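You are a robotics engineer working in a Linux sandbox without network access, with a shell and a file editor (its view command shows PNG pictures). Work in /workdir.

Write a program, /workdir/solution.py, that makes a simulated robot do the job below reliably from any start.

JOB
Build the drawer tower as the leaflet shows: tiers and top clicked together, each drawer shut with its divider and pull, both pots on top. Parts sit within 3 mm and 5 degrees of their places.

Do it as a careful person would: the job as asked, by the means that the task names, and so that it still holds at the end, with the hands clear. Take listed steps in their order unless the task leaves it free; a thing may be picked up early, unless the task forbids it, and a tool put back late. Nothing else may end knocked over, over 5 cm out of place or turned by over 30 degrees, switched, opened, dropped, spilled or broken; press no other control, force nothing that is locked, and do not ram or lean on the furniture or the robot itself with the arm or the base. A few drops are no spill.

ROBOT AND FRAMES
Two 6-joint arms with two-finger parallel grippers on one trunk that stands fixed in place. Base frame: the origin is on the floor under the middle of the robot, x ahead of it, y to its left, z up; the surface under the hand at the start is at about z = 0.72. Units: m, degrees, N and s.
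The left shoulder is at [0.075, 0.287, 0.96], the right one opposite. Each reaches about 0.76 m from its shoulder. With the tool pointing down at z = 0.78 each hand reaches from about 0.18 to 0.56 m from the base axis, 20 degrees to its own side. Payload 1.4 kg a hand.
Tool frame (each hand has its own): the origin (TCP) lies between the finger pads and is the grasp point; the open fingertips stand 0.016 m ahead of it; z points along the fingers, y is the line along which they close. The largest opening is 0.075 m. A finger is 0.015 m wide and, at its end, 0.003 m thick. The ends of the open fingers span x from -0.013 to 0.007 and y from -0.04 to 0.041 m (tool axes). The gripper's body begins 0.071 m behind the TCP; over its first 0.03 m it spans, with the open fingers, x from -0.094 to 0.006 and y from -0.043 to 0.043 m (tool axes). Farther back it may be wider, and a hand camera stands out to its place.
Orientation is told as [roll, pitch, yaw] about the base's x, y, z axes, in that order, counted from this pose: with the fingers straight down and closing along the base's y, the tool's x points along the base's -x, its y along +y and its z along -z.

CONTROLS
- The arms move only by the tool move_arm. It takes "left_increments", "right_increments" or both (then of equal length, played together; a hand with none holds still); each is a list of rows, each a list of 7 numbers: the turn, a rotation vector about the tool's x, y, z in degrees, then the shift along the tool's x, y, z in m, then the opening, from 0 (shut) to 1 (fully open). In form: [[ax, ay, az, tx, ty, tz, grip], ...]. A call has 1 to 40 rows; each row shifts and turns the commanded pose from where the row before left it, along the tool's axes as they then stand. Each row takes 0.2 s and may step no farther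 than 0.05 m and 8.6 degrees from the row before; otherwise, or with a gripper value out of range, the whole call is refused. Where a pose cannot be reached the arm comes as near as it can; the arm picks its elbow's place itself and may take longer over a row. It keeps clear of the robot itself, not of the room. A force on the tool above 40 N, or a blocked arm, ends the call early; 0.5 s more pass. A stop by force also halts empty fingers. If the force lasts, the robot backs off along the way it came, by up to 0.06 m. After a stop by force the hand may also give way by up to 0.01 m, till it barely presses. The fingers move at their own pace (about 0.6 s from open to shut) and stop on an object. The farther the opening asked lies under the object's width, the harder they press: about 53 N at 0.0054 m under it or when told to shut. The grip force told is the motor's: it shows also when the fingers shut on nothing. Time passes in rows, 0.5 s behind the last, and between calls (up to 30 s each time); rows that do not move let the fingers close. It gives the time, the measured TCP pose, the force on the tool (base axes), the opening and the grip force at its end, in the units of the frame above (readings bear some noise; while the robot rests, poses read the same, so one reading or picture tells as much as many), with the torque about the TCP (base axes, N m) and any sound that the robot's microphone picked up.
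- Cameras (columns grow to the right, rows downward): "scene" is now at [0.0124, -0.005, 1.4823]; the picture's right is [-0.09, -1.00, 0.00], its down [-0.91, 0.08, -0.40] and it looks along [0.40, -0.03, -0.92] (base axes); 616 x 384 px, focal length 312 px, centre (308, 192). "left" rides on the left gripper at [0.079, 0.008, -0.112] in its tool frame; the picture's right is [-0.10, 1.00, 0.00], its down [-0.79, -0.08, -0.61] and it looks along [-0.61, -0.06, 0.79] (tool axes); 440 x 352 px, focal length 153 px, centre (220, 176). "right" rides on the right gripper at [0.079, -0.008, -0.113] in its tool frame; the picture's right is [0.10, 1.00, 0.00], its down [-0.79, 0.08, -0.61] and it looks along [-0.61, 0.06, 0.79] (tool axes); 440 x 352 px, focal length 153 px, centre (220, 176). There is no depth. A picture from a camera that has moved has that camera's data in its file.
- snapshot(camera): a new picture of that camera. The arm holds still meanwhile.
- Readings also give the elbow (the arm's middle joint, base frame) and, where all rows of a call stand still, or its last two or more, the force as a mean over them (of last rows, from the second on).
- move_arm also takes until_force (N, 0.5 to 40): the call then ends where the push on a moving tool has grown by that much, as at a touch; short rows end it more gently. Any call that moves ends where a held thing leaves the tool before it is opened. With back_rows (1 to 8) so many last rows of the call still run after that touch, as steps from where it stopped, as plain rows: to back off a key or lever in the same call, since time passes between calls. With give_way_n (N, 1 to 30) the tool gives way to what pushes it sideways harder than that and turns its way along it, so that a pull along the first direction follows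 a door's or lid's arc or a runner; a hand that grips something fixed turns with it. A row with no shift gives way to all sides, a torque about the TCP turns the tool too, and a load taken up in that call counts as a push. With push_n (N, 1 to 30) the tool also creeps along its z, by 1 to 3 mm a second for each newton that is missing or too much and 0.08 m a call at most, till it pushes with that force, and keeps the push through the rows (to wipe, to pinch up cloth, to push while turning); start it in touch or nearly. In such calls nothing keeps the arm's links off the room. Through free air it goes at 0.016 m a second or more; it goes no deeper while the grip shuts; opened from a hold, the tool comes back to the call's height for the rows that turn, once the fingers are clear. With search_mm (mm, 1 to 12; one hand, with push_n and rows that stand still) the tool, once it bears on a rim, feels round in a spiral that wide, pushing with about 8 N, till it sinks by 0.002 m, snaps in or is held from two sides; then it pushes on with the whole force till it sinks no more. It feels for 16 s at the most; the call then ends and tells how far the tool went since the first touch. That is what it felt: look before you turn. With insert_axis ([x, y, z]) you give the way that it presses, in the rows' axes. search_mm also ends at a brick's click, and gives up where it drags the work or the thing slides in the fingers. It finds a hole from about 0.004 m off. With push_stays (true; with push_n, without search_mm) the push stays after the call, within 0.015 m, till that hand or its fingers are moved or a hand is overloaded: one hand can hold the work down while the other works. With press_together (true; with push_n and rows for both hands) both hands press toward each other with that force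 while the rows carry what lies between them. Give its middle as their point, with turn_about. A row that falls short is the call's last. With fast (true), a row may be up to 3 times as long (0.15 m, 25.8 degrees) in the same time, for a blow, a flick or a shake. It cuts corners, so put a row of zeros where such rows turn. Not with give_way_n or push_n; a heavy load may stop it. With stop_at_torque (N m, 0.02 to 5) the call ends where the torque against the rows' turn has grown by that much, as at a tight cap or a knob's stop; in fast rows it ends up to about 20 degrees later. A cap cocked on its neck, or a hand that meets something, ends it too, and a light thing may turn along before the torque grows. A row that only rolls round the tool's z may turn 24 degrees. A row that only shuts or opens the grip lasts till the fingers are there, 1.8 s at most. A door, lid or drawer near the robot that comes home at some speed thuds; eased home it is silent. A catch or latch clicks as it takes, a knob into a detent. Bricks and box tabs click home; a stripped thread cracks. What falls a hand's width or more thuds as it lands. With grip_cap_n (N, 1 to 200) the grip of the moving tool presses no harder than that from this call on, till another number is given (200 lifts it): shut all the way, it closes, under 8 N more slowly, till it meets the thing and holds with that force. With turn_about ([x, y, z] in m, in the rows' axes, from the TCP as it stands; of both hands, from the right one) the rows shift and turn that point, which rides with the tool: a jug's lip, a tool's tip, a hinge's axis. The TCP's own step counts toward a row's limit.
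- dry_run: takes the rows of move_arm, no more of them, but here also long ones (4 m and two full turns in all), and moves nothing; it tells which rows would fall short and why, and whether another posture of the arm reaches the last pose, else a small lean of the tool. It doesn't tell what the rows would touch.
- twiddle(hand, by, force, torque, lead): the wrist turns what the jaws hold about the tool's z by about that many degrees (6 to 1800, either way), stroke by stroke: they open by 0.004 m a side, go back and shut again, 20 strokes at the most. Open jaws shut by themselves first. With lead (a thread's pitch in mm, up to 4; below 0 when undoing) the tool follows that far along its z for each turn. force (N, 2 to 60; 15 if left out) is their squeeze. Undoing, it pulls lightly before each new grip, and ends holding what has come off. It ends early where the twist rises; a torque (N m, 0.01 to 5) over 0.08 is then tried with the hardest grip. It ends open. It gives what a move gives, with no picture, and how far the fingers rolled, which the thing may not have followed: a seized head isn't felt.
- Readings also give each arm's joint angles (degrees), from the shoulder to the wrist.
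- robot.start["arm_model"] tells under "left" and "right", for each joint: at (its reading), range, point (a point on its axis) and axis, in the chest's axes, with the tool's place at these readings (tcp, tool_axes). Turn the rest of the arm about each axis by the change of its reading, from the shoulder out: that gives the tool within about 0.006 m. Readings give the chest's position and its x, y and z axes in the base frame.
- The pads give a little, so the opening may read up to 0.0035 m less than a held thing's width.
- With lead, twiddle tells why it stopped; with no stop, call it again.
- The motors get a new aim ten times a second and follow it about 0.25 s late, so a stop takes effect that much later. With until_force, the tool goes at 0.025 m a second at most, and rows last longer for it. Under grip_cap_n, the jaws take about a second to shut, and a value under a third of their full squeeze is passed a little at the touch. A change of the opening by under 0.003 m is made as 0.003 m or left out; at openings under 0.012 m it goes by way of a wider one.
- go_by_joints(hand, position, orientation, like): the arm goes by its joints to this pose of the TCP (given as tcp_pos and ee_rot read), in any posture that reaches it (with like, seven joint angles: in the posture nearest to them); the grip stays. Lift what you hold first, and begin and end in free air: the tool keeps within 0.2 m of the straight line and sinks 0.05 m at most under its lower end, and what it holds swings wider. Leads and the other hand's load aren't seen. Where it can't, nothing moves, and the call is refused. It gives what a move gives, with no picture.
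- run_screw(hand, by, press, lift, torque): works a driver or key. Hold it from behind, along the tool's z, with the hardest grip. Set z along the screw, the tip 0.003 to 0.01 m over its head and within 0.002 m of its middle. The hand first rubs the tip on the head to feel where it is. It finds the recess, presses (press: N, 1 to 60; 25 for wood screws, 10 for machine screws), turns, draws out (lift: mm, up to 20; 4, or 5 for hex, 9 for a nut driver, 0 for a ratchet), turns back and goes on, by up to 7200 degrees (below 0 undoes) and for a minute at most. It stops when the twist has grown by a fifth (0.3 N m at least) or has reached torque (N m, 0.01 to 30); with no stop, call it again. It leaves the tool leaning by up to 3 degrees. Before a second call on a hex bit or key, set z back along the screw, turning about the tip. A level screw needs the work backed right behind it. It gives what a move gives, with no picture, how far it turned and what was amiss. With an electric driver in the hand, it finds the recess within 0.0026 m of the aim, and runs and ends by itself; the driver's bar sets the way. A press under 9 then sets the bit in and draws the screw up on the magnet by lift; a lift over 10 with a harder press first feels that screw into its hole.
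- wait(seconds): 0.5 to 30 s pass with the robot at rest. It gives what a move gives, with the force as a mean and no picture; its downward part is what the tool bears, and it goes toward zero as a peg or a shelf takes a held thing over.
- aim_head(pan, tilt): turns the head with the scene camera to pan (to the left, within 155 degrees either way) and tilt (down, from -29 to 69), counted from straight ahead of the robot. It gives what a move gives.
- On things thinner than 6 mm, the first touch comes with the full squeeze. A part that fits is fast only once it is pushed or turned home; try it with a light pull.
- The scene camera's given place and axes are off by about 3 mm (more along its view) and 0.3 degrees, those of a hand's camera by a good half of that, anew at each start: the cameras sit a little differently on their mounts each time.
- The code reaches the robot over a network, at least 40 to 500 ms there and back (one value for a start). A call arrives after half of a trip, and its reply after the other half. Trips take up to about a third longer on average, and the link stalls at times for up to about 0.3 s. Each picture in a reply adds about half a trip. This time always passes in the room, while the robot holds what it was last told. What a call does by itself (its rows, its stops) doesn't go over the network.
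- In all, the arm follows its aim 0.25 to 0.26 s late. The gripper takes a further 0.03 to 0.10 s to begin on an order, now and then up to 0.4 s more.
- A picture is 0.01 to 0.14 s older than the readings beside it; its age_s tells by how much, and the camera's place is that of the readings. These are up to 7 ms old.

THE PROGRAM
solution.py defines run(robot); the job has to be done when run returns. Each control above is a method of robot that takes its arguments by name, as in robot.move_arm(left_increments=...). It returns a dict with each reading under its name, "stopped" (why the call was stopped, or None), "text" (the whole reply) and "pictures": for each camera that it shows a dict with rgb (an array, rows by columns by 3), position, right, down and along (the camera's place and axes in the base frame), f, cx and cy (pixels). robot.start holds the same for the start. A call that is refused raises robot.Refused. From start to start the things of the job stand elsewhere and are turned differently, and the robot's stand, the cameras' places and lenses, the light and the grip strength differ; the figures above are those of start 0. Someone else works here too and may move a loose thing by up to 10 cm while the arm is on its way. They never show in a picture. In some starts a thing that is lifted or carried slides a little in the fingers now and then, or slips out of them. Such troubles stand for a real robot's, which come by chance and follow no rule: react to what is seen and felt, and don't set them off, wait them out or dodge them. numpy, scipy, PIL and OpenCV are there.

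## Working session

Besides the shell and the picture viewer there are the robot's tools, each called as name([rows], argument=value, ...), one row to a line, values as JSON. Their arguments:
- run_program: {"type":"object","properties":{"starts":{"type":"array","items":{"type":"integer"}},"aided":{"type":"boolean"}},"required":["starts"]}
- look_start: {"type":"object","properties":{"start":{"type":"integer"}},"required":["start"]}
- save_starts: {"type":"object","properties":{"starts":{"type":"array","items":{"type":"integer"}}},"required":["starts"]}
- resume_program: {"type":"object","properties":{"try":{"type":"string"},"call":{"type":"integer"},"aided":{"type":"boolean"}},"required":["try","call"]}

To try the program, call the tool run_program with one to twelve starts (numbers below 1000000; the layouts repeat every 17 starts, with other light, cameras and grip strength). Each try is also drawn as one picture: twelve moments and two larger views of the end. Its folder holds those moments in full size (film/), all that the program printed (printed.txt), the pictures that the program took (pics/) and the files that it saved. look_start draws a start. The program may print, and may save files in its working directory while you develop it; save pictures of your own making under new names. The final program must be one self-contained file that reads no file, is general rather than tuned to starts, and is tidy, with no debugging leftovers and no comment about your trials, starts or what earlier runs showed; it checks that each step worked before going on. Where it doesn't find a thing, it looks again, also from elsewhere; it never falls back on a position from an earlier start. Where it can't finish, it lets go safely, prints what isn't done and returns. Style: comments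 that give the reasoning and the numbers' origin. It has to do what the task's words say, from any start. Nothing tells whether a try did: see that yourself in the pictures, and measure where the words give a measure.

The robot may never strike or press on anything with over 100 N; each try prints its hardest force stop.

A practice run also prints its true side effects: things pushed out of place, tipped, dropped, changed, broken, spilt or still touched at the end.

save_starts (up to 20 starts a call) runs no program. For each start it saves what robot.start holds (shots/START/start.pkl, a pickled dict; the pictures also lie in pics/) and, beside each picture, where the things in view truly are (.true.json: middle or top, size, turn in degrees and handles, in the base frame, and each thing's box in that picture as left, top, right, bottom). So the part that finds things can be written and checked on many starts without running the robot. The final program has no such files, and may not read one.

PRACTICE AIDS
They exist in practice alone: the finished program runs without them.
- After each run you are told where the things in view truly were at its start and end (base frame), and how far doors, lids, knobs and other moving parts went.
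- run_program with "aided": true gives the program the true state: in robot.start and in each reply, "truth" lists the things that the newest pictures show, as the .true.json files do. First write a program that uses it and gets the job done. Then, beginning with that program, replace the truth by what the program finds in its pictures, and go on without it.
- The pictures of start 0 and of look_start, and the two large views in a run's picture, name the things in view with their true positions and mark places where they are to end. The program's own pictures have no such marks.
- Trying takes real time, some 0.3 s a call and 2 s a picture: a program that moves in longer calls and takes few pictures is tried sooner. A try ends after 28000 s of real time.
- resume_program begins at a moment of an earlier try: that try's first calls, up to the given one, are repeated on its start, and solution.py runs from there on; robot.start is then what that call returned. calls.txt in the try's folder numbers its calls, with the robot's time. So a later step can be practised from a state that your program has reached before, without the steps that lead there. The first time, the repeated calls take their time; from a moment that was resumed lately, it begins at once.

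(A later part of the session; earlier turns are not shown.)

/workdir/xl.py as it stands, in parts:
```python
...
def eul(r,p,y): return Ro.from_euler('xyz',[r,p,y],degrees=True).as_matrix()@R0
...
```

```bash
cd /workdir; head -14 runs/004_start0/printed.txt | cut -c1-170; python3 - <<'E'
import pickle,cv2,numpy as np
L=pickle.load(open('runs/004_start0/log.pkl','rb'))
print(L[8][3]['text'])
def im(i,f=2): 
    a=np.rot90(L[i][2]['pictures']['right']['rgb'][:,:,::-1],2).astype(float)
    return np.clip(a*1.4,0,255).astype(np.uint8)
ims=[cv2.resize(im(i)[150:352,60:380],None,fx=3,fy=3,interpolation=cv2.INTER_CUBIC) for i in (0,1,3,4)]
cv2.imwrite('v/a.png',np.vstack([np.hstack(ims[:2]),np.hstack(ims[2:])]))
ims=[cv2.resize(im(i)[150:352,60:380],None,fx=3,fy=3,interpolation=cv2.INTER_CUBIC) for i in (5,6,7,8)]
cv2.imwrite('v/b.png',np.vstack([np.hstack(ims[:2]),np.hstack(ims[2:])]))
E
```

```text
left t=3.0 cmd [0.25 0.42 1.  ] [0. 0. 0.] err mm [-2.7  1.4 -1. ] deg [ 0.3  0.6 -0.1] F [-3.1, -2.9, -2.8] w 0.0749 stop None []
right t=5.2 cmd [ 0.45 -0.1   1.  ] [  0. -40.   0.] err mm [-1.2 -1.1 -1.7] deg [-0.1  0.6 -0.3] F [-3.1, -3.1, -2.6] w 0.0749 stop None []
right t=7.9 cmd [0.645 0.06  0.99 ] [ -0. -70.  10.] err mm [-3.9 -1.4 -0.4] deg [-0.1  0.5 -0.2] F [-9.0, -7.5, -2.0] w 0.0749 stop None []
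right t=9.6 cmd [ 0.645 -0.02   0.99 ] [ -0. -70.  10.] err mm [-1.1  0.9 -1.6] deg [-0.1  0.3 -0.4] F [8.1, 5.2, 0.6] w 0.0749 stop None []
right t=11.4 cmd [ 0.645 -0.12   0.99 ] [ -0. -70.  10.] err mm [ 0.3  2.6 -3.3] deg [-0.2  0.5 -0.4] F [2.6, 2.0, 2.6] w 0.0749 stop None []
right t=13.5 cmd [ 0.62 -0.02  0.9 ] [ -0. -70.  10.] err mm [-1.6 -1.9 -2.1] deg [-0.5  0.6 -0. ] F [-4.0, -2.3, 0.2] w 0.0749 stop None []
right t=15.1 cmd [0.62 0.06 0.88] [ -0. -70.  10.] err mm [-0.6 -0.7  2.6] deg [ 0.1 -0.1  0.1] F [-8.3, -6.9, 0.8] w 0.0749 stop None []
right t=18.0 cmd [ 0.45 -0.1   0.95] [  0. -40.   0.] err mm [ 1.1  3.1 -1.2] deg [-0.5 -0.3  0.1] F [5.1, 3.5, 0.7] w 0.0749 stop None []
right t=20.0 cmd [ 0.4 -0.1  0.9] [0. 0. 0.] err mm [-2.2 -0.2  0.2] deg [-0.4 -0.2  0.1] F [-6.6, -3.0, -2.1] w 0.0749 stop None []
right t=21.5 cmd [ 0.449 -0.083  0.806] [0. 0. 0.] err mm [-3.7 -1.7  1.4] deg [-0.6  0.1  0.1] F [-1.6, -0.6, 1.5] w 0.0749 stop None []
right t=24.7 cmd [ 0.4161 -0.036   0.806 ] [ 0.  0. 70.] err mm [-0.8 -1.3 -2.5] deg [-0.2  0.3 -0.3] F [10.0, 6.4, -0.1] w 0.0749 stop None []
right t=30.1 cmd [ 0.4161 -0.13    0.806 ] [  0.   0. -70.] err mm [-1.3  1.3 -0.6] deg [-0.2  0.3  0.4] F [6.9, 3.9, -1.6] w 0.0749 stop None []
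right t=32.1 cmd [ 0.3607 -0.0509  0.806 ] [  0.   0. 140.] err mm [ 46.2 -69.1  -1.1] deg [  0.3   0.1 124.3] F [1.8, -0.1, 0.3] w 0.0749 stop None []
right t=33.4 cmd [ 0.4661 -0.193   0.806 ] [ 0.  0. 70.] err mm [-58.4  72.8  -1.1] deg [  -0.3    0.1 -165.7] F [1.6, 0.0, -1.0] w 0.0749 stop None []
clock: 32.1
left_tcp_pos: [0.2484, 0.4213, 0.9995]
left_ee_rot: [0.2, 0.3, 0.0]
left_wrist_force: [-0.9, -0.9, -1.2]
left_wrist_torque: [0.04, 0.06, 0.07]
left_gripper_width: 0.0749
left_grasp_force: 0.2
left_joint angles: [-27.4, -2.0, 0.0, 102.2, 80.0, 90.4, -27.4]
left_elbow: [0.0699, 0.305, 1.2242]
right_tcp_pos: [0.4069, -0.12, 0.8049]
right_ee_rot: [-0.3, 0.0, -95.7]
right_wrist_force: [1.8, -0.1, 0.3]
right_wrist_torque: [-0.02, 0.02, -0.02]
right_gripper_width: 0.0749
right_grasp_force: 0.1
right_joint angles: [21.6, 31.9, 0.0, 105.3, 43.1, 89.9, 117.3]
right_elbow: [0.2078, -0.241, 1.184]
right hand out of reach, approached as far as the arm can: row 5 (row 5: joint 6 at its end (1 is at the shoulder); short by 0.005 m and 7.0 degrees)
right joints allow a turn about the tool's z of: [0.0, -240.0]
chest position: [-0.0001, -0.0001, 0.9599]
chest axes: [[1.0, 0.0, 0.0], [0.0, 1.0, 0.0], [0.0, 0.0, 1.0]]
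head pan, tilt: [-5.0, 66.6]
```

View /workdir/v/a.png

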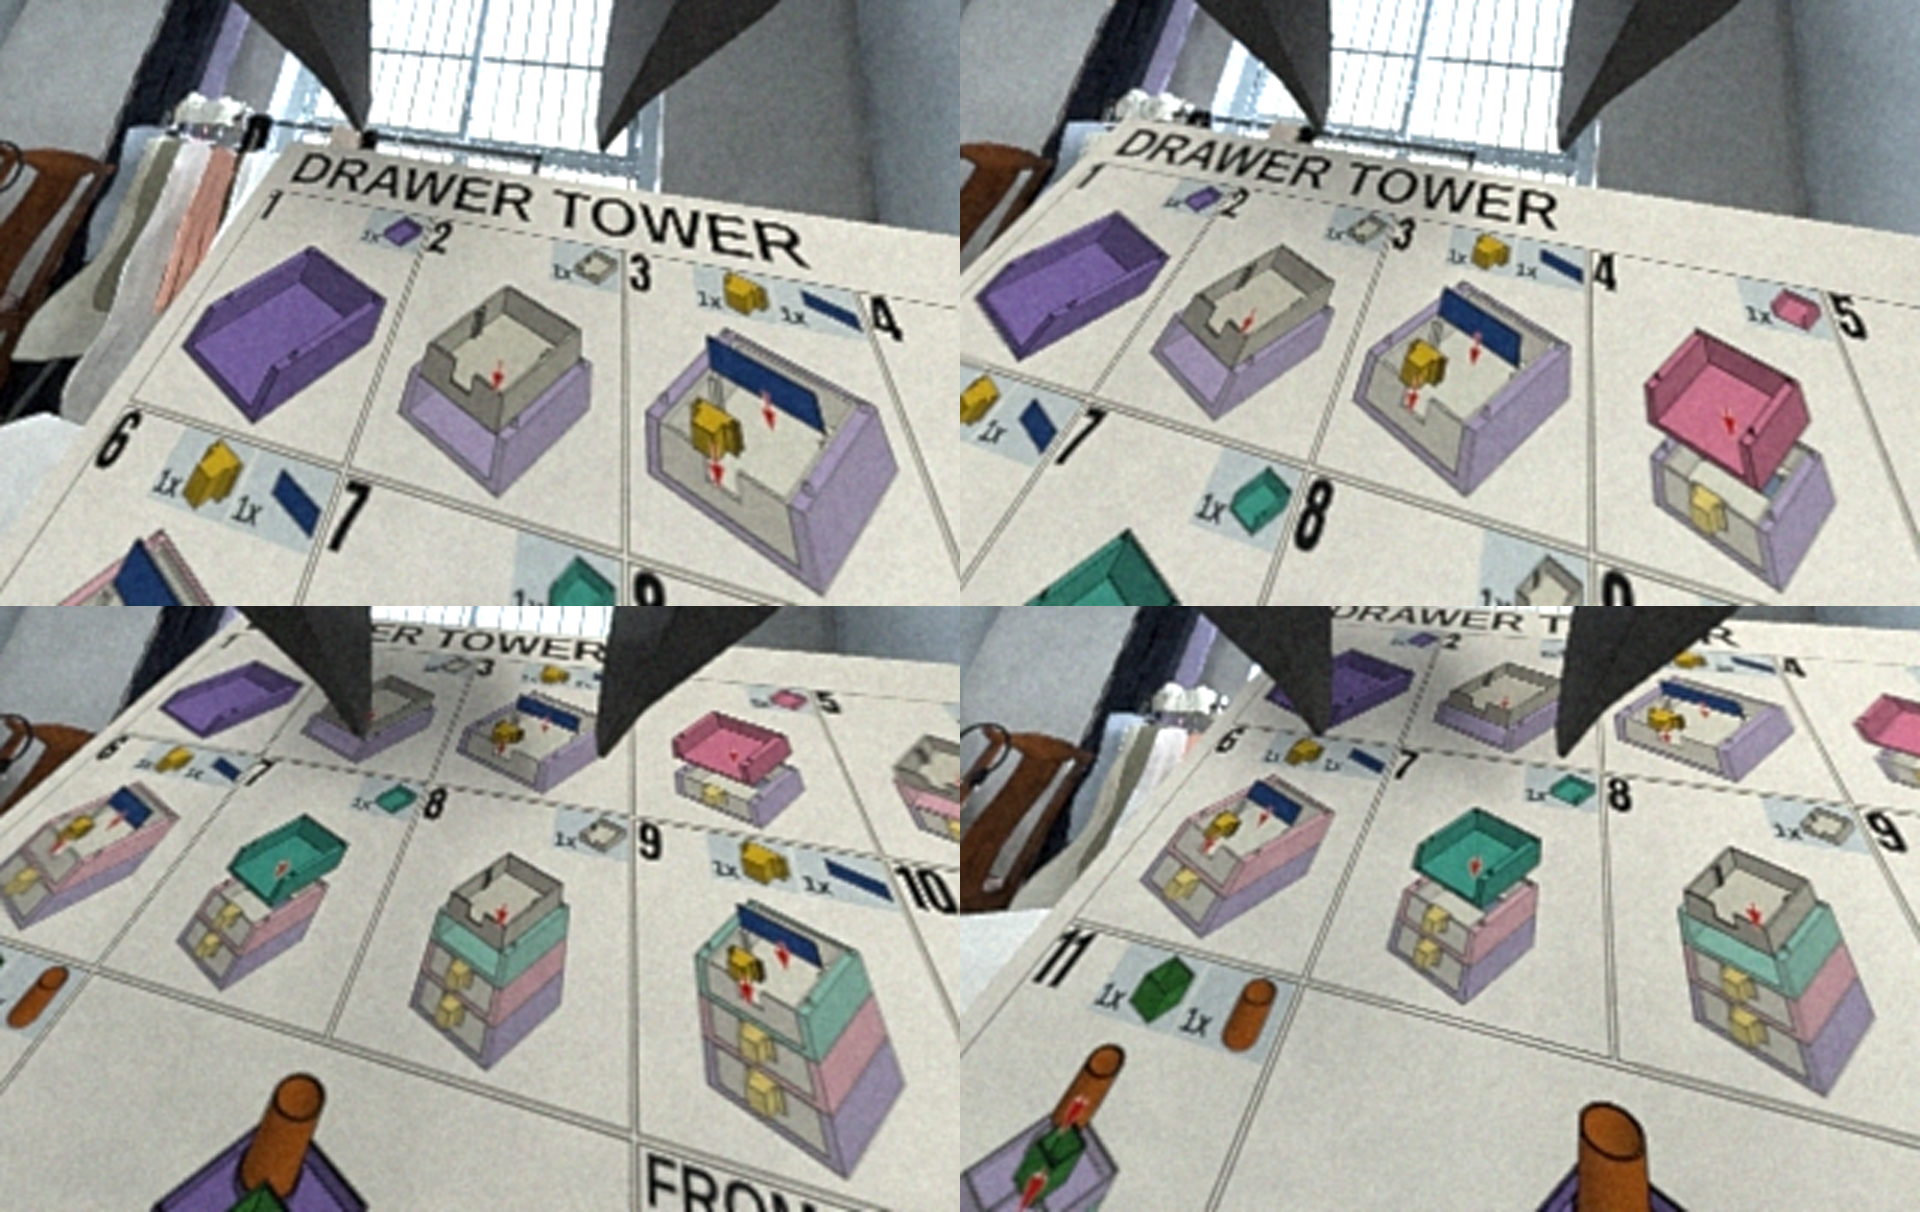

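View /workdir/v/b.png

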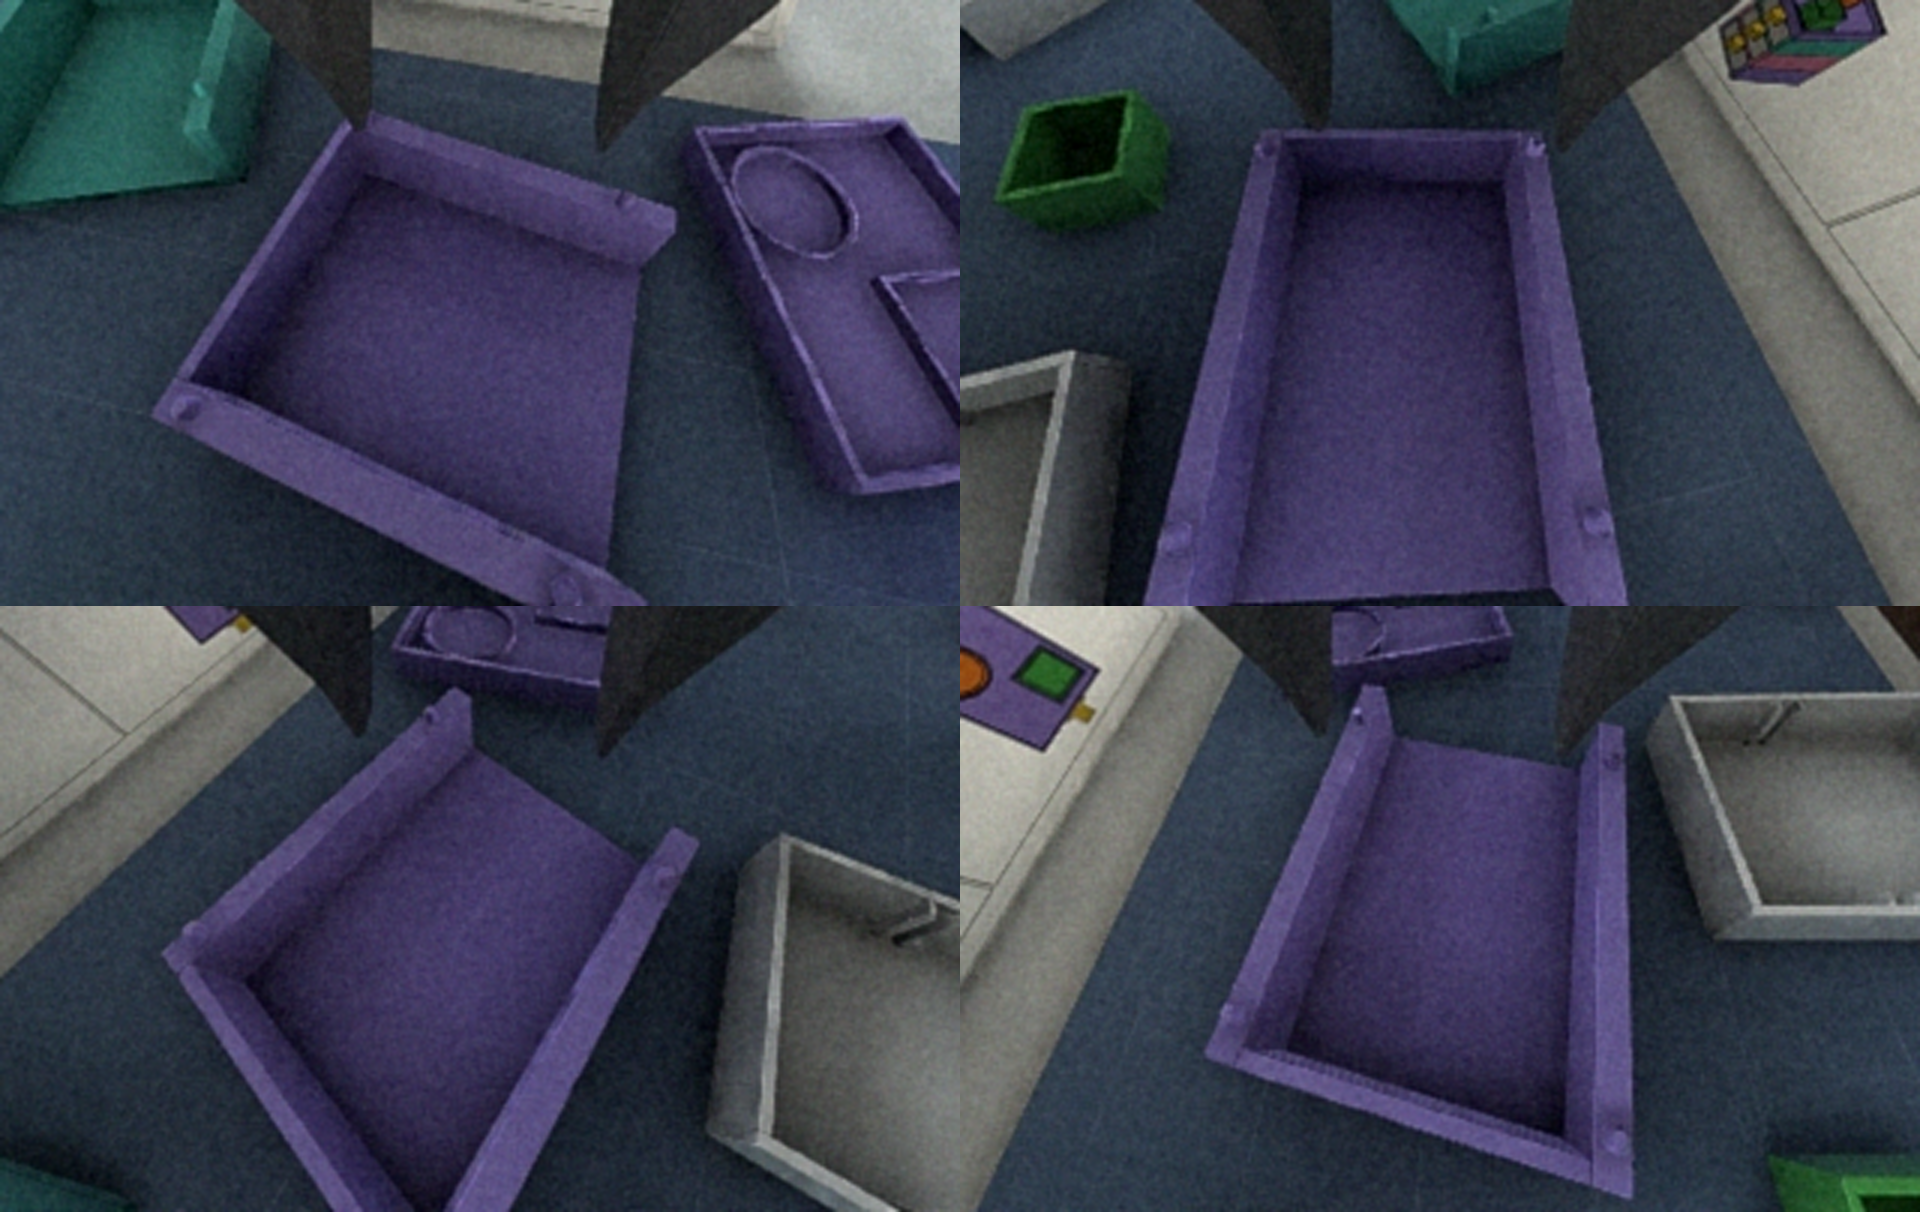

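```bash
cd /workdir; cat > kin.py <<'E'
import numpy as np
from scipy.spatial.transform import Rotation as Ro
import cv2
J=[0,1,3,4,5,6]
def ex(v): return cv2.Rodrigues(np.asarray(v,float))[0]
def rv(R): return Ro.from_matrix(R).as_rotvec()
class Kin:
    def __init__(s,start,h):
        m=start['arm_model'][h]; c=np.array(start['chest position']); A=np.array(start['chest axes']).T
        s.at=np.radians(m['at'])[J]; s.lim=np.radians(m['range'])[J]
        s.pt=np.array(m['point'])[J]@A.T+c; ax=np.array(m['axis'])[J]@A.T; s.ax=ax/np.linalg.norm(ax,axis=1)[:,None]
        s.p=A@m['tcp']+c; U,_,V=np.linalg.svd(A@np.array(m['tool_axes']).T); s.R=U@V
    def fk(s,q,jac=False):
        R=np.eye(3);t=np.zeros(3);ax=[];pt=[]
        for a,p,d in zip(s.ax,s.pt,q-s.at):
            ax.append(R@a);pt.append(R@p+t)
            E=ex(a*d); t=R@(p-E@p)+t; R=R@E
        p=R@s.p+t
        if jac:
            ax=np.array(ax);pt=np.array(pt)
            return p,R@s.R,np.vstack([np.cross(ax,p-pt).T,ax.T]),pt
        return p,R@s.R
    def ik(s,p,R,q,it=30):
        q=np.array(q,float)
        for i in range(it):
            a,B,Jm,_=s.fk(q,True); e=np.r_[p-a,rv(R@B.T)]
            if np.abs(e).max()<1e-6: return q,True
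            d=np.linalg.solve(Jm.T@Jm+1e-6*np.eye(6),Jm.T@e); q+=d*min(1,0.5/np.abs(d).max())
        return q,False
    def margin(s,q): return np.degrees(np.minimum(q-s.lim[:,0],s.lim[:,1]-q))
E
python3 - <<'E'
import pickle,numpy as np
from kin import *
from xl import eul
st=pickle.load(open('shots/0/start.pkl','rb'))
L=pickle.load(open('runs/004_start0/log.pkl','rb'))
k=Kin(st,'right')
for l in L[:12]:
    r=l[3]; q=np.radians(r['right_joint angles'])[J]
    p,R=k.fk(q); Rm=eul(*r['right_ee_rot'])
    q2,ok=k.ik(np.array(r['right_tcp_pos']),Rm,q)
    c=l[2]['pictures']['right']; Rc=np.array([c['right'],c['down'],c['along']]).T
    print(((p-r['right_tcp_pos'])*1e3).round(1),np.degrees(rv(R@Rm.T)).round(2),np.degrees(q2-q).round(2), (Rm.T@(c['position']-r['right_tcp_pos'])).round(4), np.degrees(rv(Rm.T@Rc)).round(2))
for h in('left','right'):
    k=Kin(st,h)
    p,R,Jm,pt=k.fk(np.zeros(6),True); print(h,p,R,pt,Jm[3:].T,sep='\n')
# reach map
for h,sg in(('right',-1),):
  k=Kin(st,h)
  for z in (0.75,0.80,0.90,0.96):
    print('z',z)
    for x in np.arange(0.15,0.7,0.05):
        row=''
        for y in np.arange(0.25,-0.56,-0.05):
            az=np.degrees(np.arctan2(y+0.3,x-0.06))
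            q,ok=k.ik(np.array([x,y,z]),eul(0,0,az),np.radians([az,40,80,50,90,0]))
            row+=' %3d'%k.margin(q).min() if ok and k.margin(q).min()>0 else '   .'
        print('%.2f'%x,row)
E
```

```text
[-0.2  0.2  0.6] [ 0.04 -0.    0.03] [-0.02  0.05  0.03 -0.06  0.02 -0.02] [ 0.0788 -0.0076 -0.1121] [-30.55 -27.65  81.19]
[-0.4  0.2  0.1] [-0.05  0.04 -0.  ] [-0.05  0.04 -0.01 -0.08 -0.06  0.01] [ 0.0795 -0.0082 -0.1116] [-30.35 -27.75  81.15]
[-0.1 -0.3 -0.6] [-0.02  0.11 -0.04] [ 0.02 -0.03 -0.   -0.07 -0.01 -0.03] [ 0.0787 -0.0082 -0.1125] [-30.44 -27.74  81.17]
[-0.4 -0.  -0.6] [0.   0.02 0.02] [-0.01  0.01 -0.15  0.12  0.02 -0.01] [ 0.0788 -0.0076 -0.112 ] [-30.73 -27.82  81.21]
[-0.  -0.3 -0.5] [-0.    0.02 -0.05] [ 0.02 -0.01 -0.08  0.06 -0.03 -0.03] [ 0.0792 -0.0063 -0.1118] [-30.73 -27.69  81.21]
[0.3 0.  0.5] [ 0.01 -0.06 -0.09] [ 0.02  0.04  0.04 -0.03 -0.01 -0.08] [ 0.0786 -0.007  -0.1125] [-30.56 -27.64  81.15]
[-0.3  0.2 -0.5] [-0.05  0.02  0.01] [-0.05 -0.05 -0.02  0.03 -0.03 -0.05] [ 0.0792 -0.0075 -0.1123] [-30.65 -27.74  80.98]
[ 0.1 -0.1  0.1] [ 0.03 -0.09  0.01] [ 0.01  0.07 -0.09  0.12  0.    0.02] [ 0.0783 -0.0075 -0.1122] [-30.45 -27.63  81.38]
[ 0.1 -0.3 -0.2] [-0.05  0.02  0.  ] [ 0.03 -0.04  0.01 -0.01 -0.04  0.03] [ 0.0795 -0.0074 -0.1121] [-30.54 -27.75  81.06]
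[-0.4  0.  -0.2] [-0.01  0.02  0.  ] [-0.02  0.02 -0.08  0.04  0.   -0.02] [ 0.0794 -0.0075 -0.1122] [-30.49 -27.74  81.12]
[-0.1  0.  -0.2] [-0.03  0.02  0.  ] [-0.02 -0.03 -0.01  0.01 -0.02 -0.02] [ 0.0801 -0.0079 -0.1121] [-30.53 -27.73  80.97]
[-0.2 -0.2 -0.2] [ 0.02  0.   -0.1 ] [ 0.02  0.04 -0.13  0.1   0.02 -0.08] [ 0.0794 -0.0074 -0.1122] [-30.5  -27.66  81.15]
left
[0.0638 0.1335 1.5429]
[[ 1.     -0.0001 -0.    ]
 [-0.      0.     -1.    ]
 [ 0.0001  1.      0.    ]]
[[ 0.0599  0.2999  0.919 ]
 [ 0.0799  0.2999  0.9599]
 [ 0.0798  0.2999  1.2239]
 [ 0.0198  0.2999  1.4689]
 [-0.0197  0.2999  1.5429]
 [ 0.0198  0.2646  1.543 ]]
[[ 0.      0.     -1.    ]
 [-0.      1.      0.    ]
 [-0.      1.     -0.    ]
 [-0.      1.      0.    ]
 [-1.     -0.     -0.0001]
 [ 0.      1.     -0.    ]]
right
[ 0.0638 -0.1338  1.5428]
[[ 1.     -0.0001 -0.0001]
 [ 0.0001  0.0001  1.    ]
 [-0.0001 -1.      0.0001]]
[[ 0.0599 -0.3001  0.919 ]
 [ 0.0799 -0.3001  0.9599]
 [ 0.08   -0.3001  1.2239]
 [ 0.02   -0.3001  1.4688]
 [-0.0195 -0.3001  1.5428]
 [ 0.0199 -0.2648  1.5427]]
[[ 0.      0.      1.    ]
 [-0.0001  1.      0.    ]
 [-0.0001  1.      0.    ]
 [-0.0001  1.     -0.    ]
 [ 1.      0.0001 -0.0001]
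 [-0.0001  1.      0.0001]]
z 0.75
0.15    .   .  29  41  49  57  49  37  27  17  10   7  10  17  27  37  49
0.20    .   .  24  38  47  54  55  44  34  26  20  18  20  26  34  44  55
0.25    .   .  14  33  43  50  57  52  43  36  32  30  32  36  43  52  57
0.30    .   .   .  26  38  46  52  57  54  48  44  43  44  48  54  57  52
0.35    .   .   .   .  30  39  46  51  55  58  57  56  57  58  55  51  46
0.40    .   .   .   .  14  30  38  44  48  51  52  53  52  51  48  44  38
0.45    .   .   .   .   .   .  27  34  39  42  44  45  44  42  39  34  27
0.50    .   .   .   .   .   .   .  18  27  31  33  34  33  31  27  18   .
0.55    .   .   .   .   .   .   .   .   .   .   .  12   .   .   .   .   .
0.60    .   .   .   .   .   .   .   .   .   .   .   .   .   .   .   .   .
0.65    .   .   .   .   .   .   .   .   .   .   .   .   .   .   .   .   .
z 0.8
0.15    .   .  21  33  41  47  52  40  30  21  14  12  14  21  30  40  52
0.20    .   .  16  30  39  45  50  46  37  29  24  22  24  29  37  46  50
0.25    .   .   .  25  35  42  47  51  46  39  35  33  35  39  46  51  47
0.30    .   .   .  18  30  37  43  47  50  50  47  45  47  50  50  47  43
0.35    .   .   .   .  22  31  38  42  46  48  49  50  49  48  46  42  38
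0.40    .   .   .   .   .  22  30  36  39  42  43  44  43  42  39  36  30
0.45    .   .   .   .   .   .  19  27  31  34  36  36  36  34  31  27  19
0.50    .   .   .   .   .   .   .   8  19  23  25  26  25  23  19   8   .
0.55    .   .   .   .   .   .   .   .   .   .   .   .   .   .   .   .   .
0.60    .   .   .   .   .   .   .   .   .   .   .   .   .   .   .   .   .
0.65    .   .   .   .   .   .   .   .   .   .   .   .   .   .   .   .   .
z 0.9
0.15    .   .   .  14  22  27  29  31  30  27  24  22  24  27  30  31  29
0.20    .   .   .  11  19  25  28  30  31  30  28  28  28  30  31  30  28
0.25    .   .   .   5  16  22  26  29  30  31  30  30  30  31  30  29  26
0.30    .   .   .   .  10  18  23  27  29  30  30  30  30  30  29  27  23
0.35    .   .   .   .   .  12  19  23  25  27  28  28  28  27  25  23  19
0.40    .   .   .   .   .   .  11  17  20  22  24  24  24  22  20  17  11
0.45    .   .   .   .   .   .   .   6  12  15  17  17  17  15  12   6   .
0.50    .   .   .   .   .   .   .   .   .   1   5   6   5   1   .   .   .
0.55    .   .   .   .   .   .   .   .   .   .   .   .   .   .   .   .   .
0.60    .   .   .   .   .   .   .   .   .   .   .   .   .   .   .   .   .
0.65    .   .   .   .   .   .   .   .   .   .   .   .   .   .   .   .   .
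z 0.96
0.15    .   .   .   .   8  13  16  17  15  13   9   8   9  13  15  17  16
0.20    .   .   .   .   6  12  15  17  16  15  14  13  14  15  16  17  15
0.25    .   .   .   .   2   9  13  16  17  17  16  16  16  17  17  16  13
0.30    .   .   .   .   .   5  10  13  15  16  16  17  16  16  15  13  10
0.35    .   .   .   .   .   .   5  10  12  14  15  15  15  14  12  10   5
0.40    .   .   .   .   .   .   .   3   7   9  11  11  11   9   7   3   .
0.45    .   .   .   .   .   .   .   .   .   1   3   4   3   1   .   .   .
0.50    .   .   .   .   .   .   .   .   .   .   .   .   .   .   .   .   .
0.55    .   .   .   .   .   .   .   .   .   .   .   .   .   .   .   .   .
0.60    .   .   .   .   .   .   .   .   .   .   .   .   .   .   .   .   .
0.65    .   .   .   .   .   .   .   .   .   .   .   .   .   .   .   .   .
```

```bash
cd /workdir; cat > xl.py <<'E'
"""exploration helpers (development only)"""
import numpy as np, pickle, cv2
from kin import *
R0=np.diag([-1.,1,-1])
def eul(r,p,y): return Ro.from_euler('xyz',[r,p,y],degrees=True).as_matrix()@R0
def toeul(R): return Ro.from_matrix(R@R0).as_euler('xyz',degrees=True)
np.set_printoptions(precision=4,suppress=True,linewidth=160)
class X:
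    def __init__(s,robot):
        s.r=robot; s.last=robot.start; s.cmd={}; s.g={}; s.log=[]; s.k={}; s.q={}; s.quiet=True
        st=robot.start if 'arm_model' in robot.start else pickle.load(open('/workdir/shots/0/start.pkl','rb'))
        s.start=st
        for h in('left','right'):
            s.cmd[h]=s.meas(h); s.g[h]=1.0; s.k[h]=Kin(st,h); s.q[h]=s.qm(h)
    def qm(s,h): return np.radians(s.last[h+'_joint angles'])[J]
    def meas(s,h): return np.array(s.last[h+'_tcp_pos']),eul(*s.last[h+'_ee_rot'])
    def solve(s,h,p,R):
        k=s.k[h]; sg=1 if h=='right' else -1
        az=np.arctan2(p[1]+0.3*sg,p[0]-0.06)*sg
        q,ok=k.ik(p,R,[az,0.6,1.4,0.8,1.57,0]); q[5]=(q[5]+np.pi)%(2*np.pi)-np.pi
        return q,ok and k.margin(q).min()>2
    def play(s,h,poses,g,still=0,**kw):
        rows=[];p0,Rr=s.cmd[h]
        for p,R in poses:
            rows.append([float(v) for v in [*np.degrees(rv(Rr.T@R)),*(Rr.T@(p-p0)),g]]); p0,Rr=p,R
        rows+=[[0,0,0,0,0,0,g]]*still
        s.g[h]=g; s.cmd[h]=(p0,Rr)
        for i in range(0,len(rows),40):
            s.last=s.r.move_arm(**{h+'_increments':rows[i:i+40]},**kw)
            if s.last['stopped'] or 'out of reach' in s.last['text']:
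                print('!!',s.last['stopped'],[l for l in s.last['text'].split('\n') if ':' not in l[:22] or 'reach' in l]); s.cmd[h]=s.meas(h); break
        s.q[h]=s.k[h].ik(*s.cmd[h],s.qm(h))[0]
        if not s.quiet: s.rep(h)
        return s.last
    def go(s,h,p,R=None,g=None,step=0.03,ang=7,still=0,**kw):
        p=np.array(p,float); R=s.cmd[h][1] if R is None else R; g=s.g[h] if g is None else g
        p0,Rr=s.cmd[h]; w=rv(Rr.T@R)
        n=max(1,int(np.ceil(max(np.linalg.norm(p-p0)/step,np.degrees(np.linalg.norm(w))/ang))))
        return s.play(h,[(p0+(p-p0)*(i+1)/n,Rr@ex(w*(i+1)/n)) for i in range(n)],g,still,**kw)
    def goj(s,h,p,R,g=None,still=0):
        """straight TCP line, orientation by joint interpolation"""
        p=np.array(p,float); g=s.g[h] if g is None else g
        q,ok=s.solve(h,p,R)
        if not ok: print('unreachable',h,p,toeul(R),np.degrees(q).round()); return None
        q0=s.q[h]; p0=s.cmd[h][0]
        n=max(1,int(np.ceil(max(np.linalg.norm(p-p0)/0.03,np.degrees(np.abs(q-q0)).max()/6.5))))
        while True:
            poses=[(p0+(p-p0)*(i+1)/n,s.k[h].fk(q0+(q-q0)*(i+1)/n)[1]) for i in range(n-1)]+[(p,R)]
            Rs=[s.cmd[h][1]]+[b for a,b in poses]
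            if max(np.linalg.norm(rv(a.T@b)) for a,b in zip(Rs,Rs[1:]))<np.radians(8.4): break
            n+=1
        return s.play(h,poses,g,still)
    def grip(s,h,g,**kw): return s.play(h,[],g,1,**kw)
    def rep(s,h):
        m=s.meas(h);p,R=s.cmd[h]
        print(h,'t=%.1f'%s.last['clock'],'cmd',p,toeul(R).round(1),'err mm',((m[0]-p)*1e3).round(1),'deg',np.degrees(rv(m[1]@R.T)).round(1),'F',s.last[h+'_wrist_force'],'w',s.last[h+'_gripper_width'],s.last[h+'_grasp_force'],'stop',s.last['stopped'])
    def snap(s,c,tag=''):
        r=s.r.snapshot(camera=c); s.log.append((tag,c,dict(r),dict(s.last,pictures=None),{h:s.q[h].copy() for h in s.q})); return r
    def save(s,n='log.pkl'): pickle.dump(s.log,open(n,'wb'))
E
cat > solution.py <<'E'
import sys; sys.path.insert(0,'/workdir')
from xl import *
def run(robot):
    x=X(robot)
    x.go('left',[0.25,0.42,1.0],eul(0,0,0))
    x.go('right',[0.25,-0.42,1.0],eul(0,0,0)); x.snap('scene')
    x.go('right',[0.40,-0.1,0.9],eul(0,0,0))
    def view(h,tag,c,top,yaws,pitch=0,d=0.03,clear=0.03):
        for y in yaws:
            R=eul(0,pitch,y); f=np.array([np.cos(np.radians(y)),np.sin(np.radians(y)),0])
            p=np.array([c[0],c[1],top+clear])+d*f
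            if x.goj(h,p,R,still=2): x.snap(h,tag)
    view('right','tier',[0.399,-0.083],0.776,[-70,-9,30,81,125],d=0.04,clear=0.035)
    view('right','tier',[0.399,-0.083],0.776,[81,-9],pitch=-30,d=0.06,clear=0.035)
    view('right','top',[0.449,-0.24],0.776,[106,60,16,-30,-74],d=0.03,clear=0.03)
    view('right','div',[0.428,-0.366],0.756,[-90,-45,0,45,90],d=0.03)
    view('right','pull',[0.336,-0.334],0.756,[90,45,0,-45,-90],d=0.04)
    view('right','pull',[0.336,-0.334],0.756,[-90,-45,0,45,90],d=0.07,pitch=-30,clear=0.025)
    x.goj('right',[0.30,-0.2,0.86],eul(0,0,0))
    view('right','drawer',[0.251,-0.12],0.761,[0,45,94,140],d=0.03)
    view('right','drawer',[0.21,-0.12],0.761,[140,94],d=0.03)
    view('right','pot',[0.286,0.0],0.761,[140,94,45],d=0.03)
    x.goj('right',[0.30,-0.2,0.86],eul(0,0,0))
    view('right','cup',[0.204,-0.377],0.786,[0,-90],d=0.03)
    x.goj('right',[0.30,-0.3,0.9],eul(0,0,0))
    x.goj('left',[0.30,0.3,0.86],eul(0,0,0))
    view('left','drawer',[0.246,0.327],0.761,[125,55,10,-35,-80],d=0.03)
    view('left','drawer',[0.229,0.146],0.761,[-136,-90,-46,0,44],d=0.03)
    x.save()
E
```

```text
(no output)
```

run_program(starts=[0], aided=true)

```text
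start 0: the program ran to its end; ended at 150 s after 104 calls; force stops 0; side effects: none; picture: runs/005_start0/film.png
truly, at the start (base frame, m): drawer tier middle [0.399, -0.083, 0.751], turned -9.0 degrees; drawer pull middle [0.336, -0.334, 0.736], turned -94.0 degrees; small drawer middle [0.229, 0.146, 0.743], turned 134.0 degrees; drawer divider middle [0.48, -0.366, 0.741], turned -90.0 degrees; drawer pull middle [0.273, -0.417, 0.736], turned 90.0 degrees; small drawer middle [0.251, -0.12, 0.743], turned -86.0 degrees; drawer divider middle [0.428, -0.366, 0.741], turned -90.0 degrees; drawer divider middle [0.376, -0.366, 0.741], turned -90.0 degrees; drawer pull middle [0.208, -0.275, 0.736], turned 106.0 degrees; small drawer middle [0.246, 0.327, 0.743], turned -35.0 degrees; pen cup middle [0.204, -0.377, 0.756], turned -73.0 degrees; clip pot middle [0.286, -0.001, 0.743], turned 94.0 degrees; drawer tier middle [0.467, 0.332, 0.751], turned 136.0 degrees; drawer tier middle [0.479, 0.089, 0.751], turned -70.0 degrees; top tray middle [0.449, -0.24, 0.736], turned -74.0 degrees; work board middle [0.356, -0.066, 0.727], turned -90.0 degrees
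truly, at the end (base frame, m): drawer tier middle [0.399, -0.083, 0.751], turned -9.0 degrees; drawer pull middle [0.336, -0.334, 0.736], turned -94.0 degrees; small drawer middle [0.229, 0.146, 0.743], turned 134.0 degrees; drawer divider middle [0.48, -0.366, 0.741], turned -90.0 degrees; drawer pull middle [0.273, -0.417, 0.736], turned 90.0 degrees; small drawer middle [0.251, -0.12, 0.743], turned -86.0 degrees; drawer divider middle [0.428, -0.366, 0.741], turned -90.0 degrees; drawer divider middle [0.376, -0.366, 0.741], turned -90.0 degrees; drawer pull middle [0.208, -0.275, 0.736], turned 106.0 degrees; small drawer middle [0.246, 0.327, 0.743], turned -35.0 degrees; pen cup middle [0.204, -0.377, 0.756], turned -73.0 degrees; clip pot middle [0.286, -0.001, 0.743], turned 94.0 degrees; drawer tier middle [0.467, 0.332, 0.751], turned 136.0 degrees; drawer tier middle [0.479, 0.089, 0.751], turned -70.0 degrees; top tray middle [0.449, -0.24, 0.736], turned -74.0 degrees; work board middle [0.356, -0.066, 0.727], turned -90.0 degrees
!! None ["right hand out of reach, approached as far as the arm can: row 2 (row 2: the arm would meet the robot's body; short by 0.003 m and 6.0 degrees)", "right joints allow a turn about the tool's z of: [170.0, 0.0]"]
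!! None ["right hand out of reach, approached as far as the arm can: row 1 (row 1: the arm would meet the robot's body; short by 0.012 m and 8.0 degrees)", "right joints allow a turn about the tool's z of: [170.0, 0.0]"]
!! None ["right hand out of reach, approached as far as the arm can: row 1 (row 1: the arm would meet the robot's body; short by 0.019 m and 3.0 degrees)", "right joints allow a turn about the tool's z of: [170.0, 0.0]"]
!! None ["right hand out of reach, approached as far as the arm can: row 1 (row 1: the arm would meet the robot's body; short by 0.022 m and 7.0 degrees)", "right joints allow a turn about the tool's z of: [170.0, 0.0]"]
!! None ["right hand out of reach, approached as far as the arm can: row 8 (row 8: the arm would meet the robot's body; short by 0.003 m and 5.0 degrees)", "right joints allow a turn about the tool's z of: [0.0, -110.0]"]
!! None ["left hand out of reach, approached as far as the arm can: row 13 (row 13: the arm would meet the robot's body; short by 0.007 m and 8.0 degrees)", "left joints allow a turn about the tool's z of: [200.0, 0.0]"]
!! None ["left hand out of reach, approached as far as the arm can: row 3 (row 3: the arm would meet the robot's body; short by 0.01 m and 3.0 degrees)", "left joints allow a turn about the tool's z of: [0.0, -190.0]"]
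!! None ["left hand out of reach, approached as far as the arm can: row 4 (row 4: the arm would meet the robot's body; short by 0.018 m and 1.0 degrees)", "left joints allow a turn about the tool's z of: [0.0, -180.0]"]
```

```bash
cd /workdir; cat > vw.py <<'E'
import pickle,cv2,numpy as np,sys
def pic(l): return l[2]['pictures'][l[1]]
def sheet(ims,cols,path):
    h=max(i.shape[0] for i in ims);w=max(i.shape[1] for i in ims)
    ims=[cv2.copyMakeBorder(i,0,h-i.shape[0],0,w-i.shape[1],cv2.BORDER_CONSTANT) for i in ims]
    ims+= [ims[0]*0]*(-len(ims)%cols)
    cv2.imwrite(path,np.vstack([np.hstack(ims[i:i+cols]) for i in range(0,len(ims),cols)]))
def proj(p,X):
    d=np.asarray(X)-p['position']; return np.array([d@p['right'],d@p['down']])/(d@p['along'])*p['f']+[p['cx'],p['cy']]
def crop(l,X,r,f,gain=1.5,lab=''):
    p=pic(l); u=proj(p,X); im=cv2.getRectSubPix(np.ascontiguousarray(p['rgb'][:,:,::-1]),(2*r,2*r),(round(u[0])-.5,round(u[1])-.5))
    im=cv2.resize(np.clip(np.rot90(im,2)*gain,0,255).astype(np.uint8),None,fx=f,fy=f,interpolation=cv2.INTER_CUBIC)
    cv2.putText(im,lab,(3,14),0,.5,(255,255,255)); return im
E
python3 - <<'E'
from vw import *
L=pickle.load(open('runs/005_start0/log.pkl','rb'))
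print([(i,l[0]) for i,l in enumerate(L)])
sheet([crop(l,[0.336,-0.334,0.736],32,6,lab=str(i)) for i,l in enumerate(L) if l[0]=='pull'],5,'v/a.png')
sheet([crop(l,[0.428,-0.366,0.741],64,4,lab=str(i),gain=2) for i,l in enumerate(L) if l[0]=='div'][:3]+[crop(l,[0.449,-0.24,0.736],85,3,lab=str(i),gain=2) for i,l in enumerate(L) if l[0]=='top'][::2],3,'v/b.png')
E
```

```text
[(0, ''), (1, 'tier'), (2, 'tier'), (3, 'tier'), (4, 'tier'), (5, 'tier'), (6, 'tier'), (7, 'tier'), (8, 'top'), (9, 'top'), (10, 'top'), (11, 'top'), (12, 'top'), (13, 'div'), (14, 'div'), (15, 'div'), (16, 'div'), (17, 'div'), (18, 'pull'), (19, 'pull'), (20, 'pull'), (21, 'pull'), (22, 'pull'), (23, 'pull'), (24, 'pull'), (25, 'pull'), (26, 'pull'), (27, 'pull'), (28, 'drawer'), (29, 'drawer'), (30, 'drawer'), (31, 'drawer'), (32, 'drawer'), (33, 'drawer'), (34, 'pot'), (35, 'pot'), (36, 'pot'), (37, 'cup'), (38, 'cup'), (39, 'drawer'), (40, 'drawer'), (41, 'drawer'), (42, 'drawer'), (43, 'drawer'), (44, 'drawer'), (45, 'drawer'), (46, 'drawer'), (47, 'drawer'), (48, 'drawer')]
```

View /workdir/v/a.png

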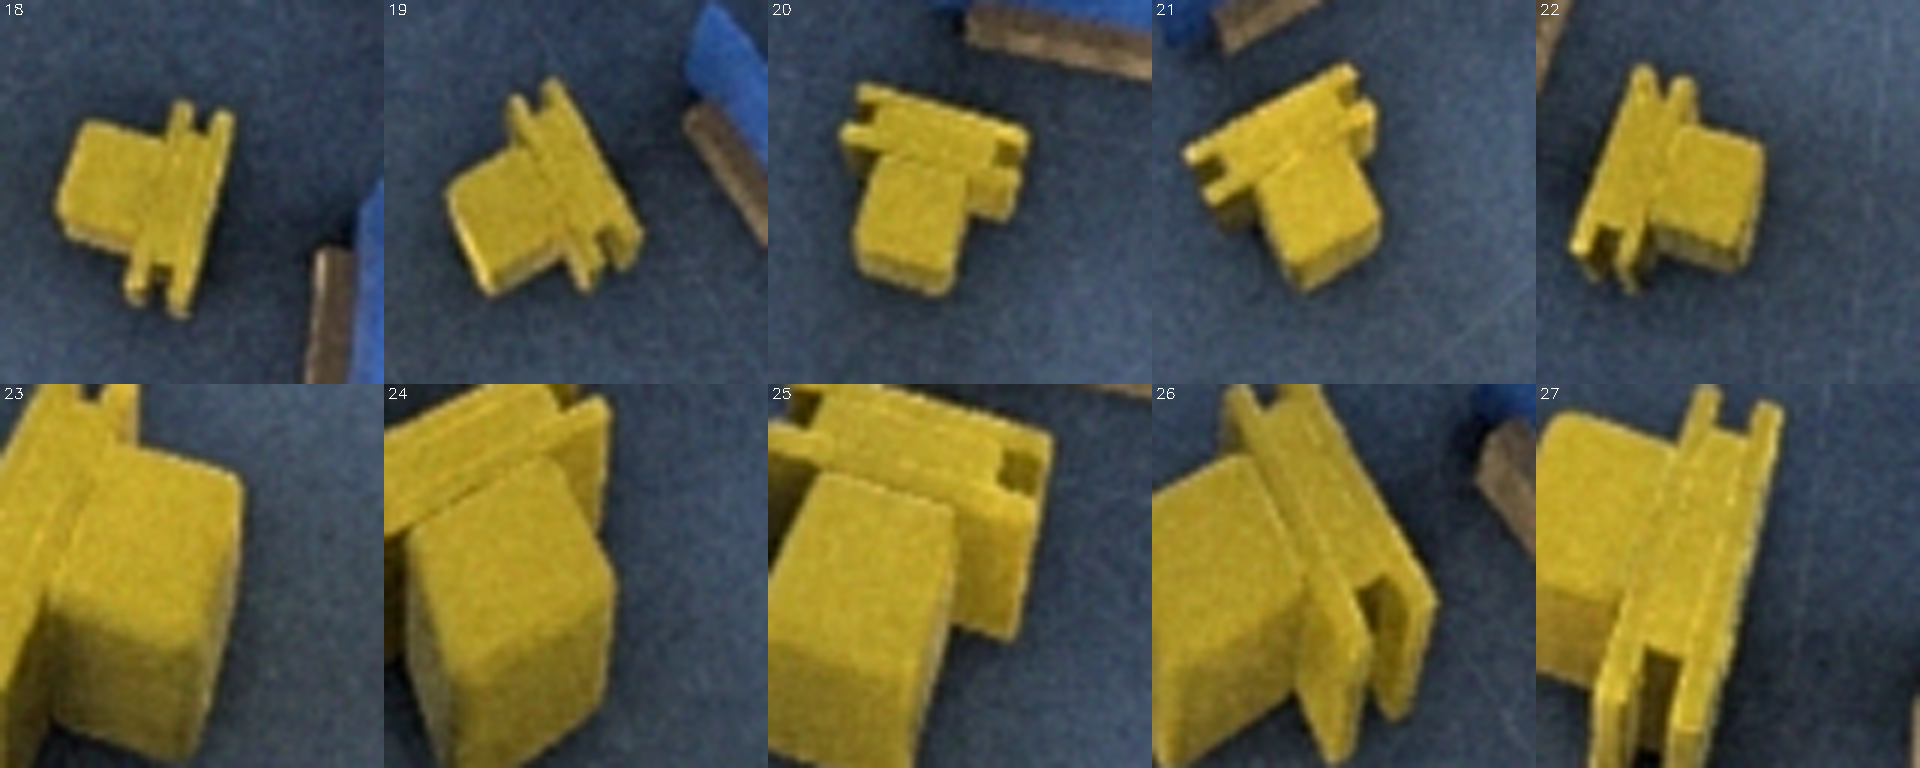

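View /workdir/v/b.png

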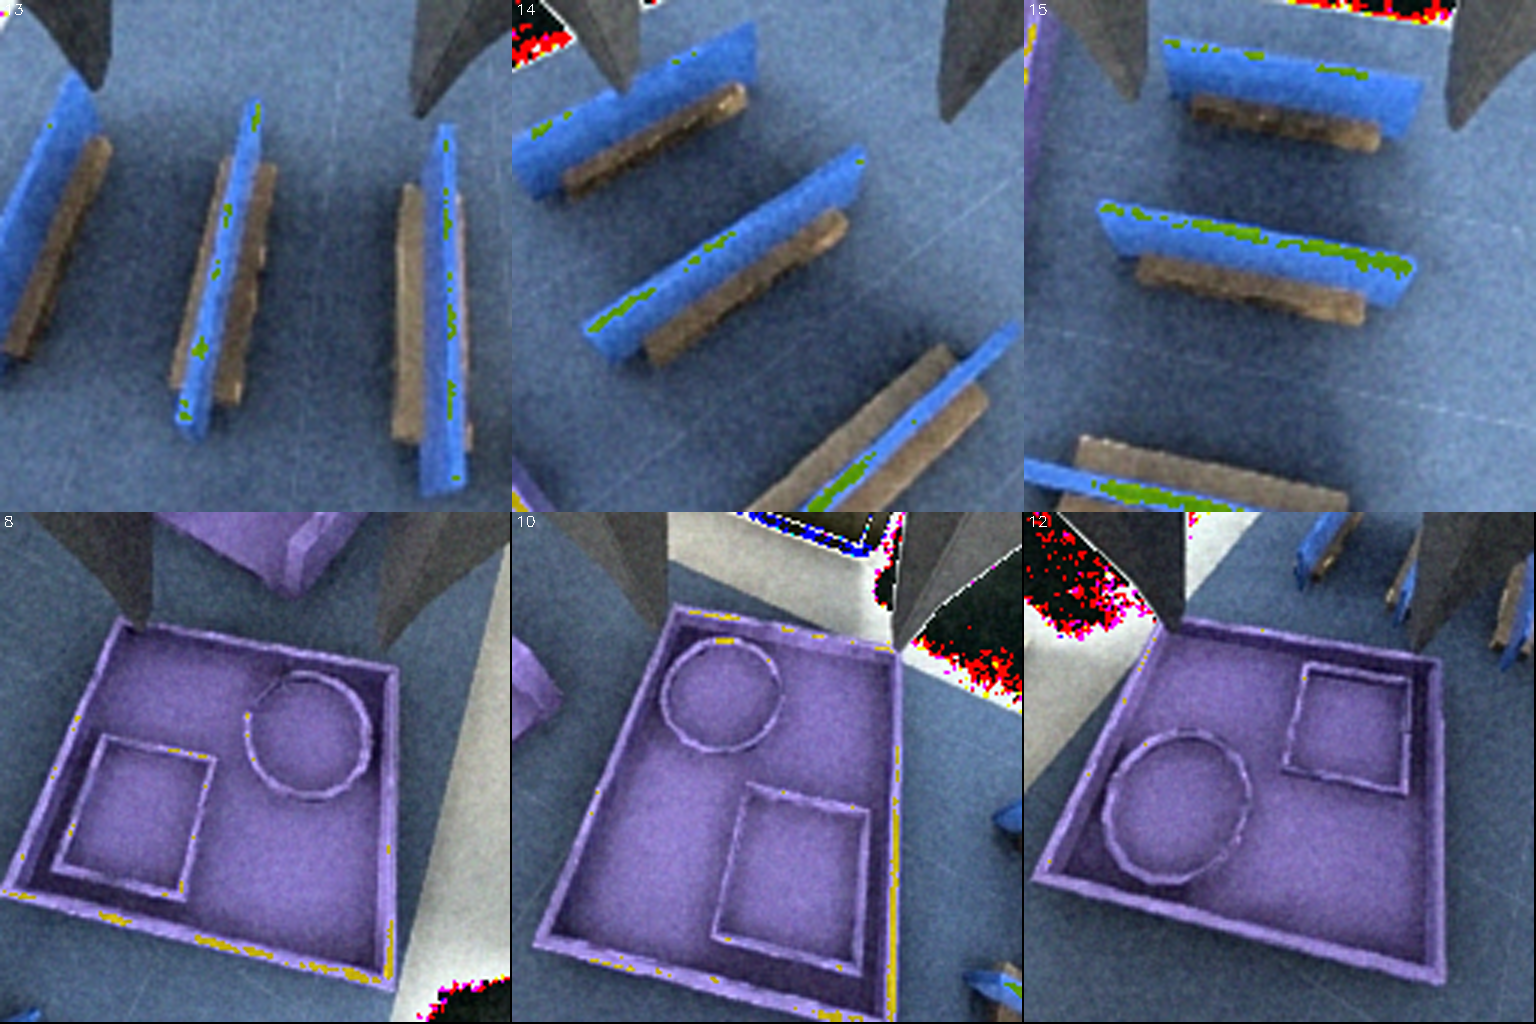

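```bash
cd /workdir; sed -i 's/np.rot90(im,2)\*gain/np.rot90(im,2)*float(gain)/' vw.py; python3 - <<'E'
from vw import *
L=pickle.load(open('runs/005_start0/log.pkl','rb'))
sheet([crop(L[i],[0.229,0.146,0.745],100,3,lab=str(i),gain=1.2) for i in (44,46,48)]+[crop(L[i],[0.246,0.327,0.745],100,3,lab=str(i),gain=1.2) for i in (40,42,43)],3,'v/a.png')
sheet([crop(L[i],[0.286,0,0.745],50,4,lab=str(i),gain=1.8) for i in (34,35)]+[crop(L[i],[0.204,-0.377,0.76],50,4,lab=str(i),gain=1.8) for i in (37,38)]+[crop(L[i],[0.336,-0.334,0.736],50,4,lab=str(i)) for i in (23,24,26,27)],4,'v/b.png')
E
```

```text
(no output)
```

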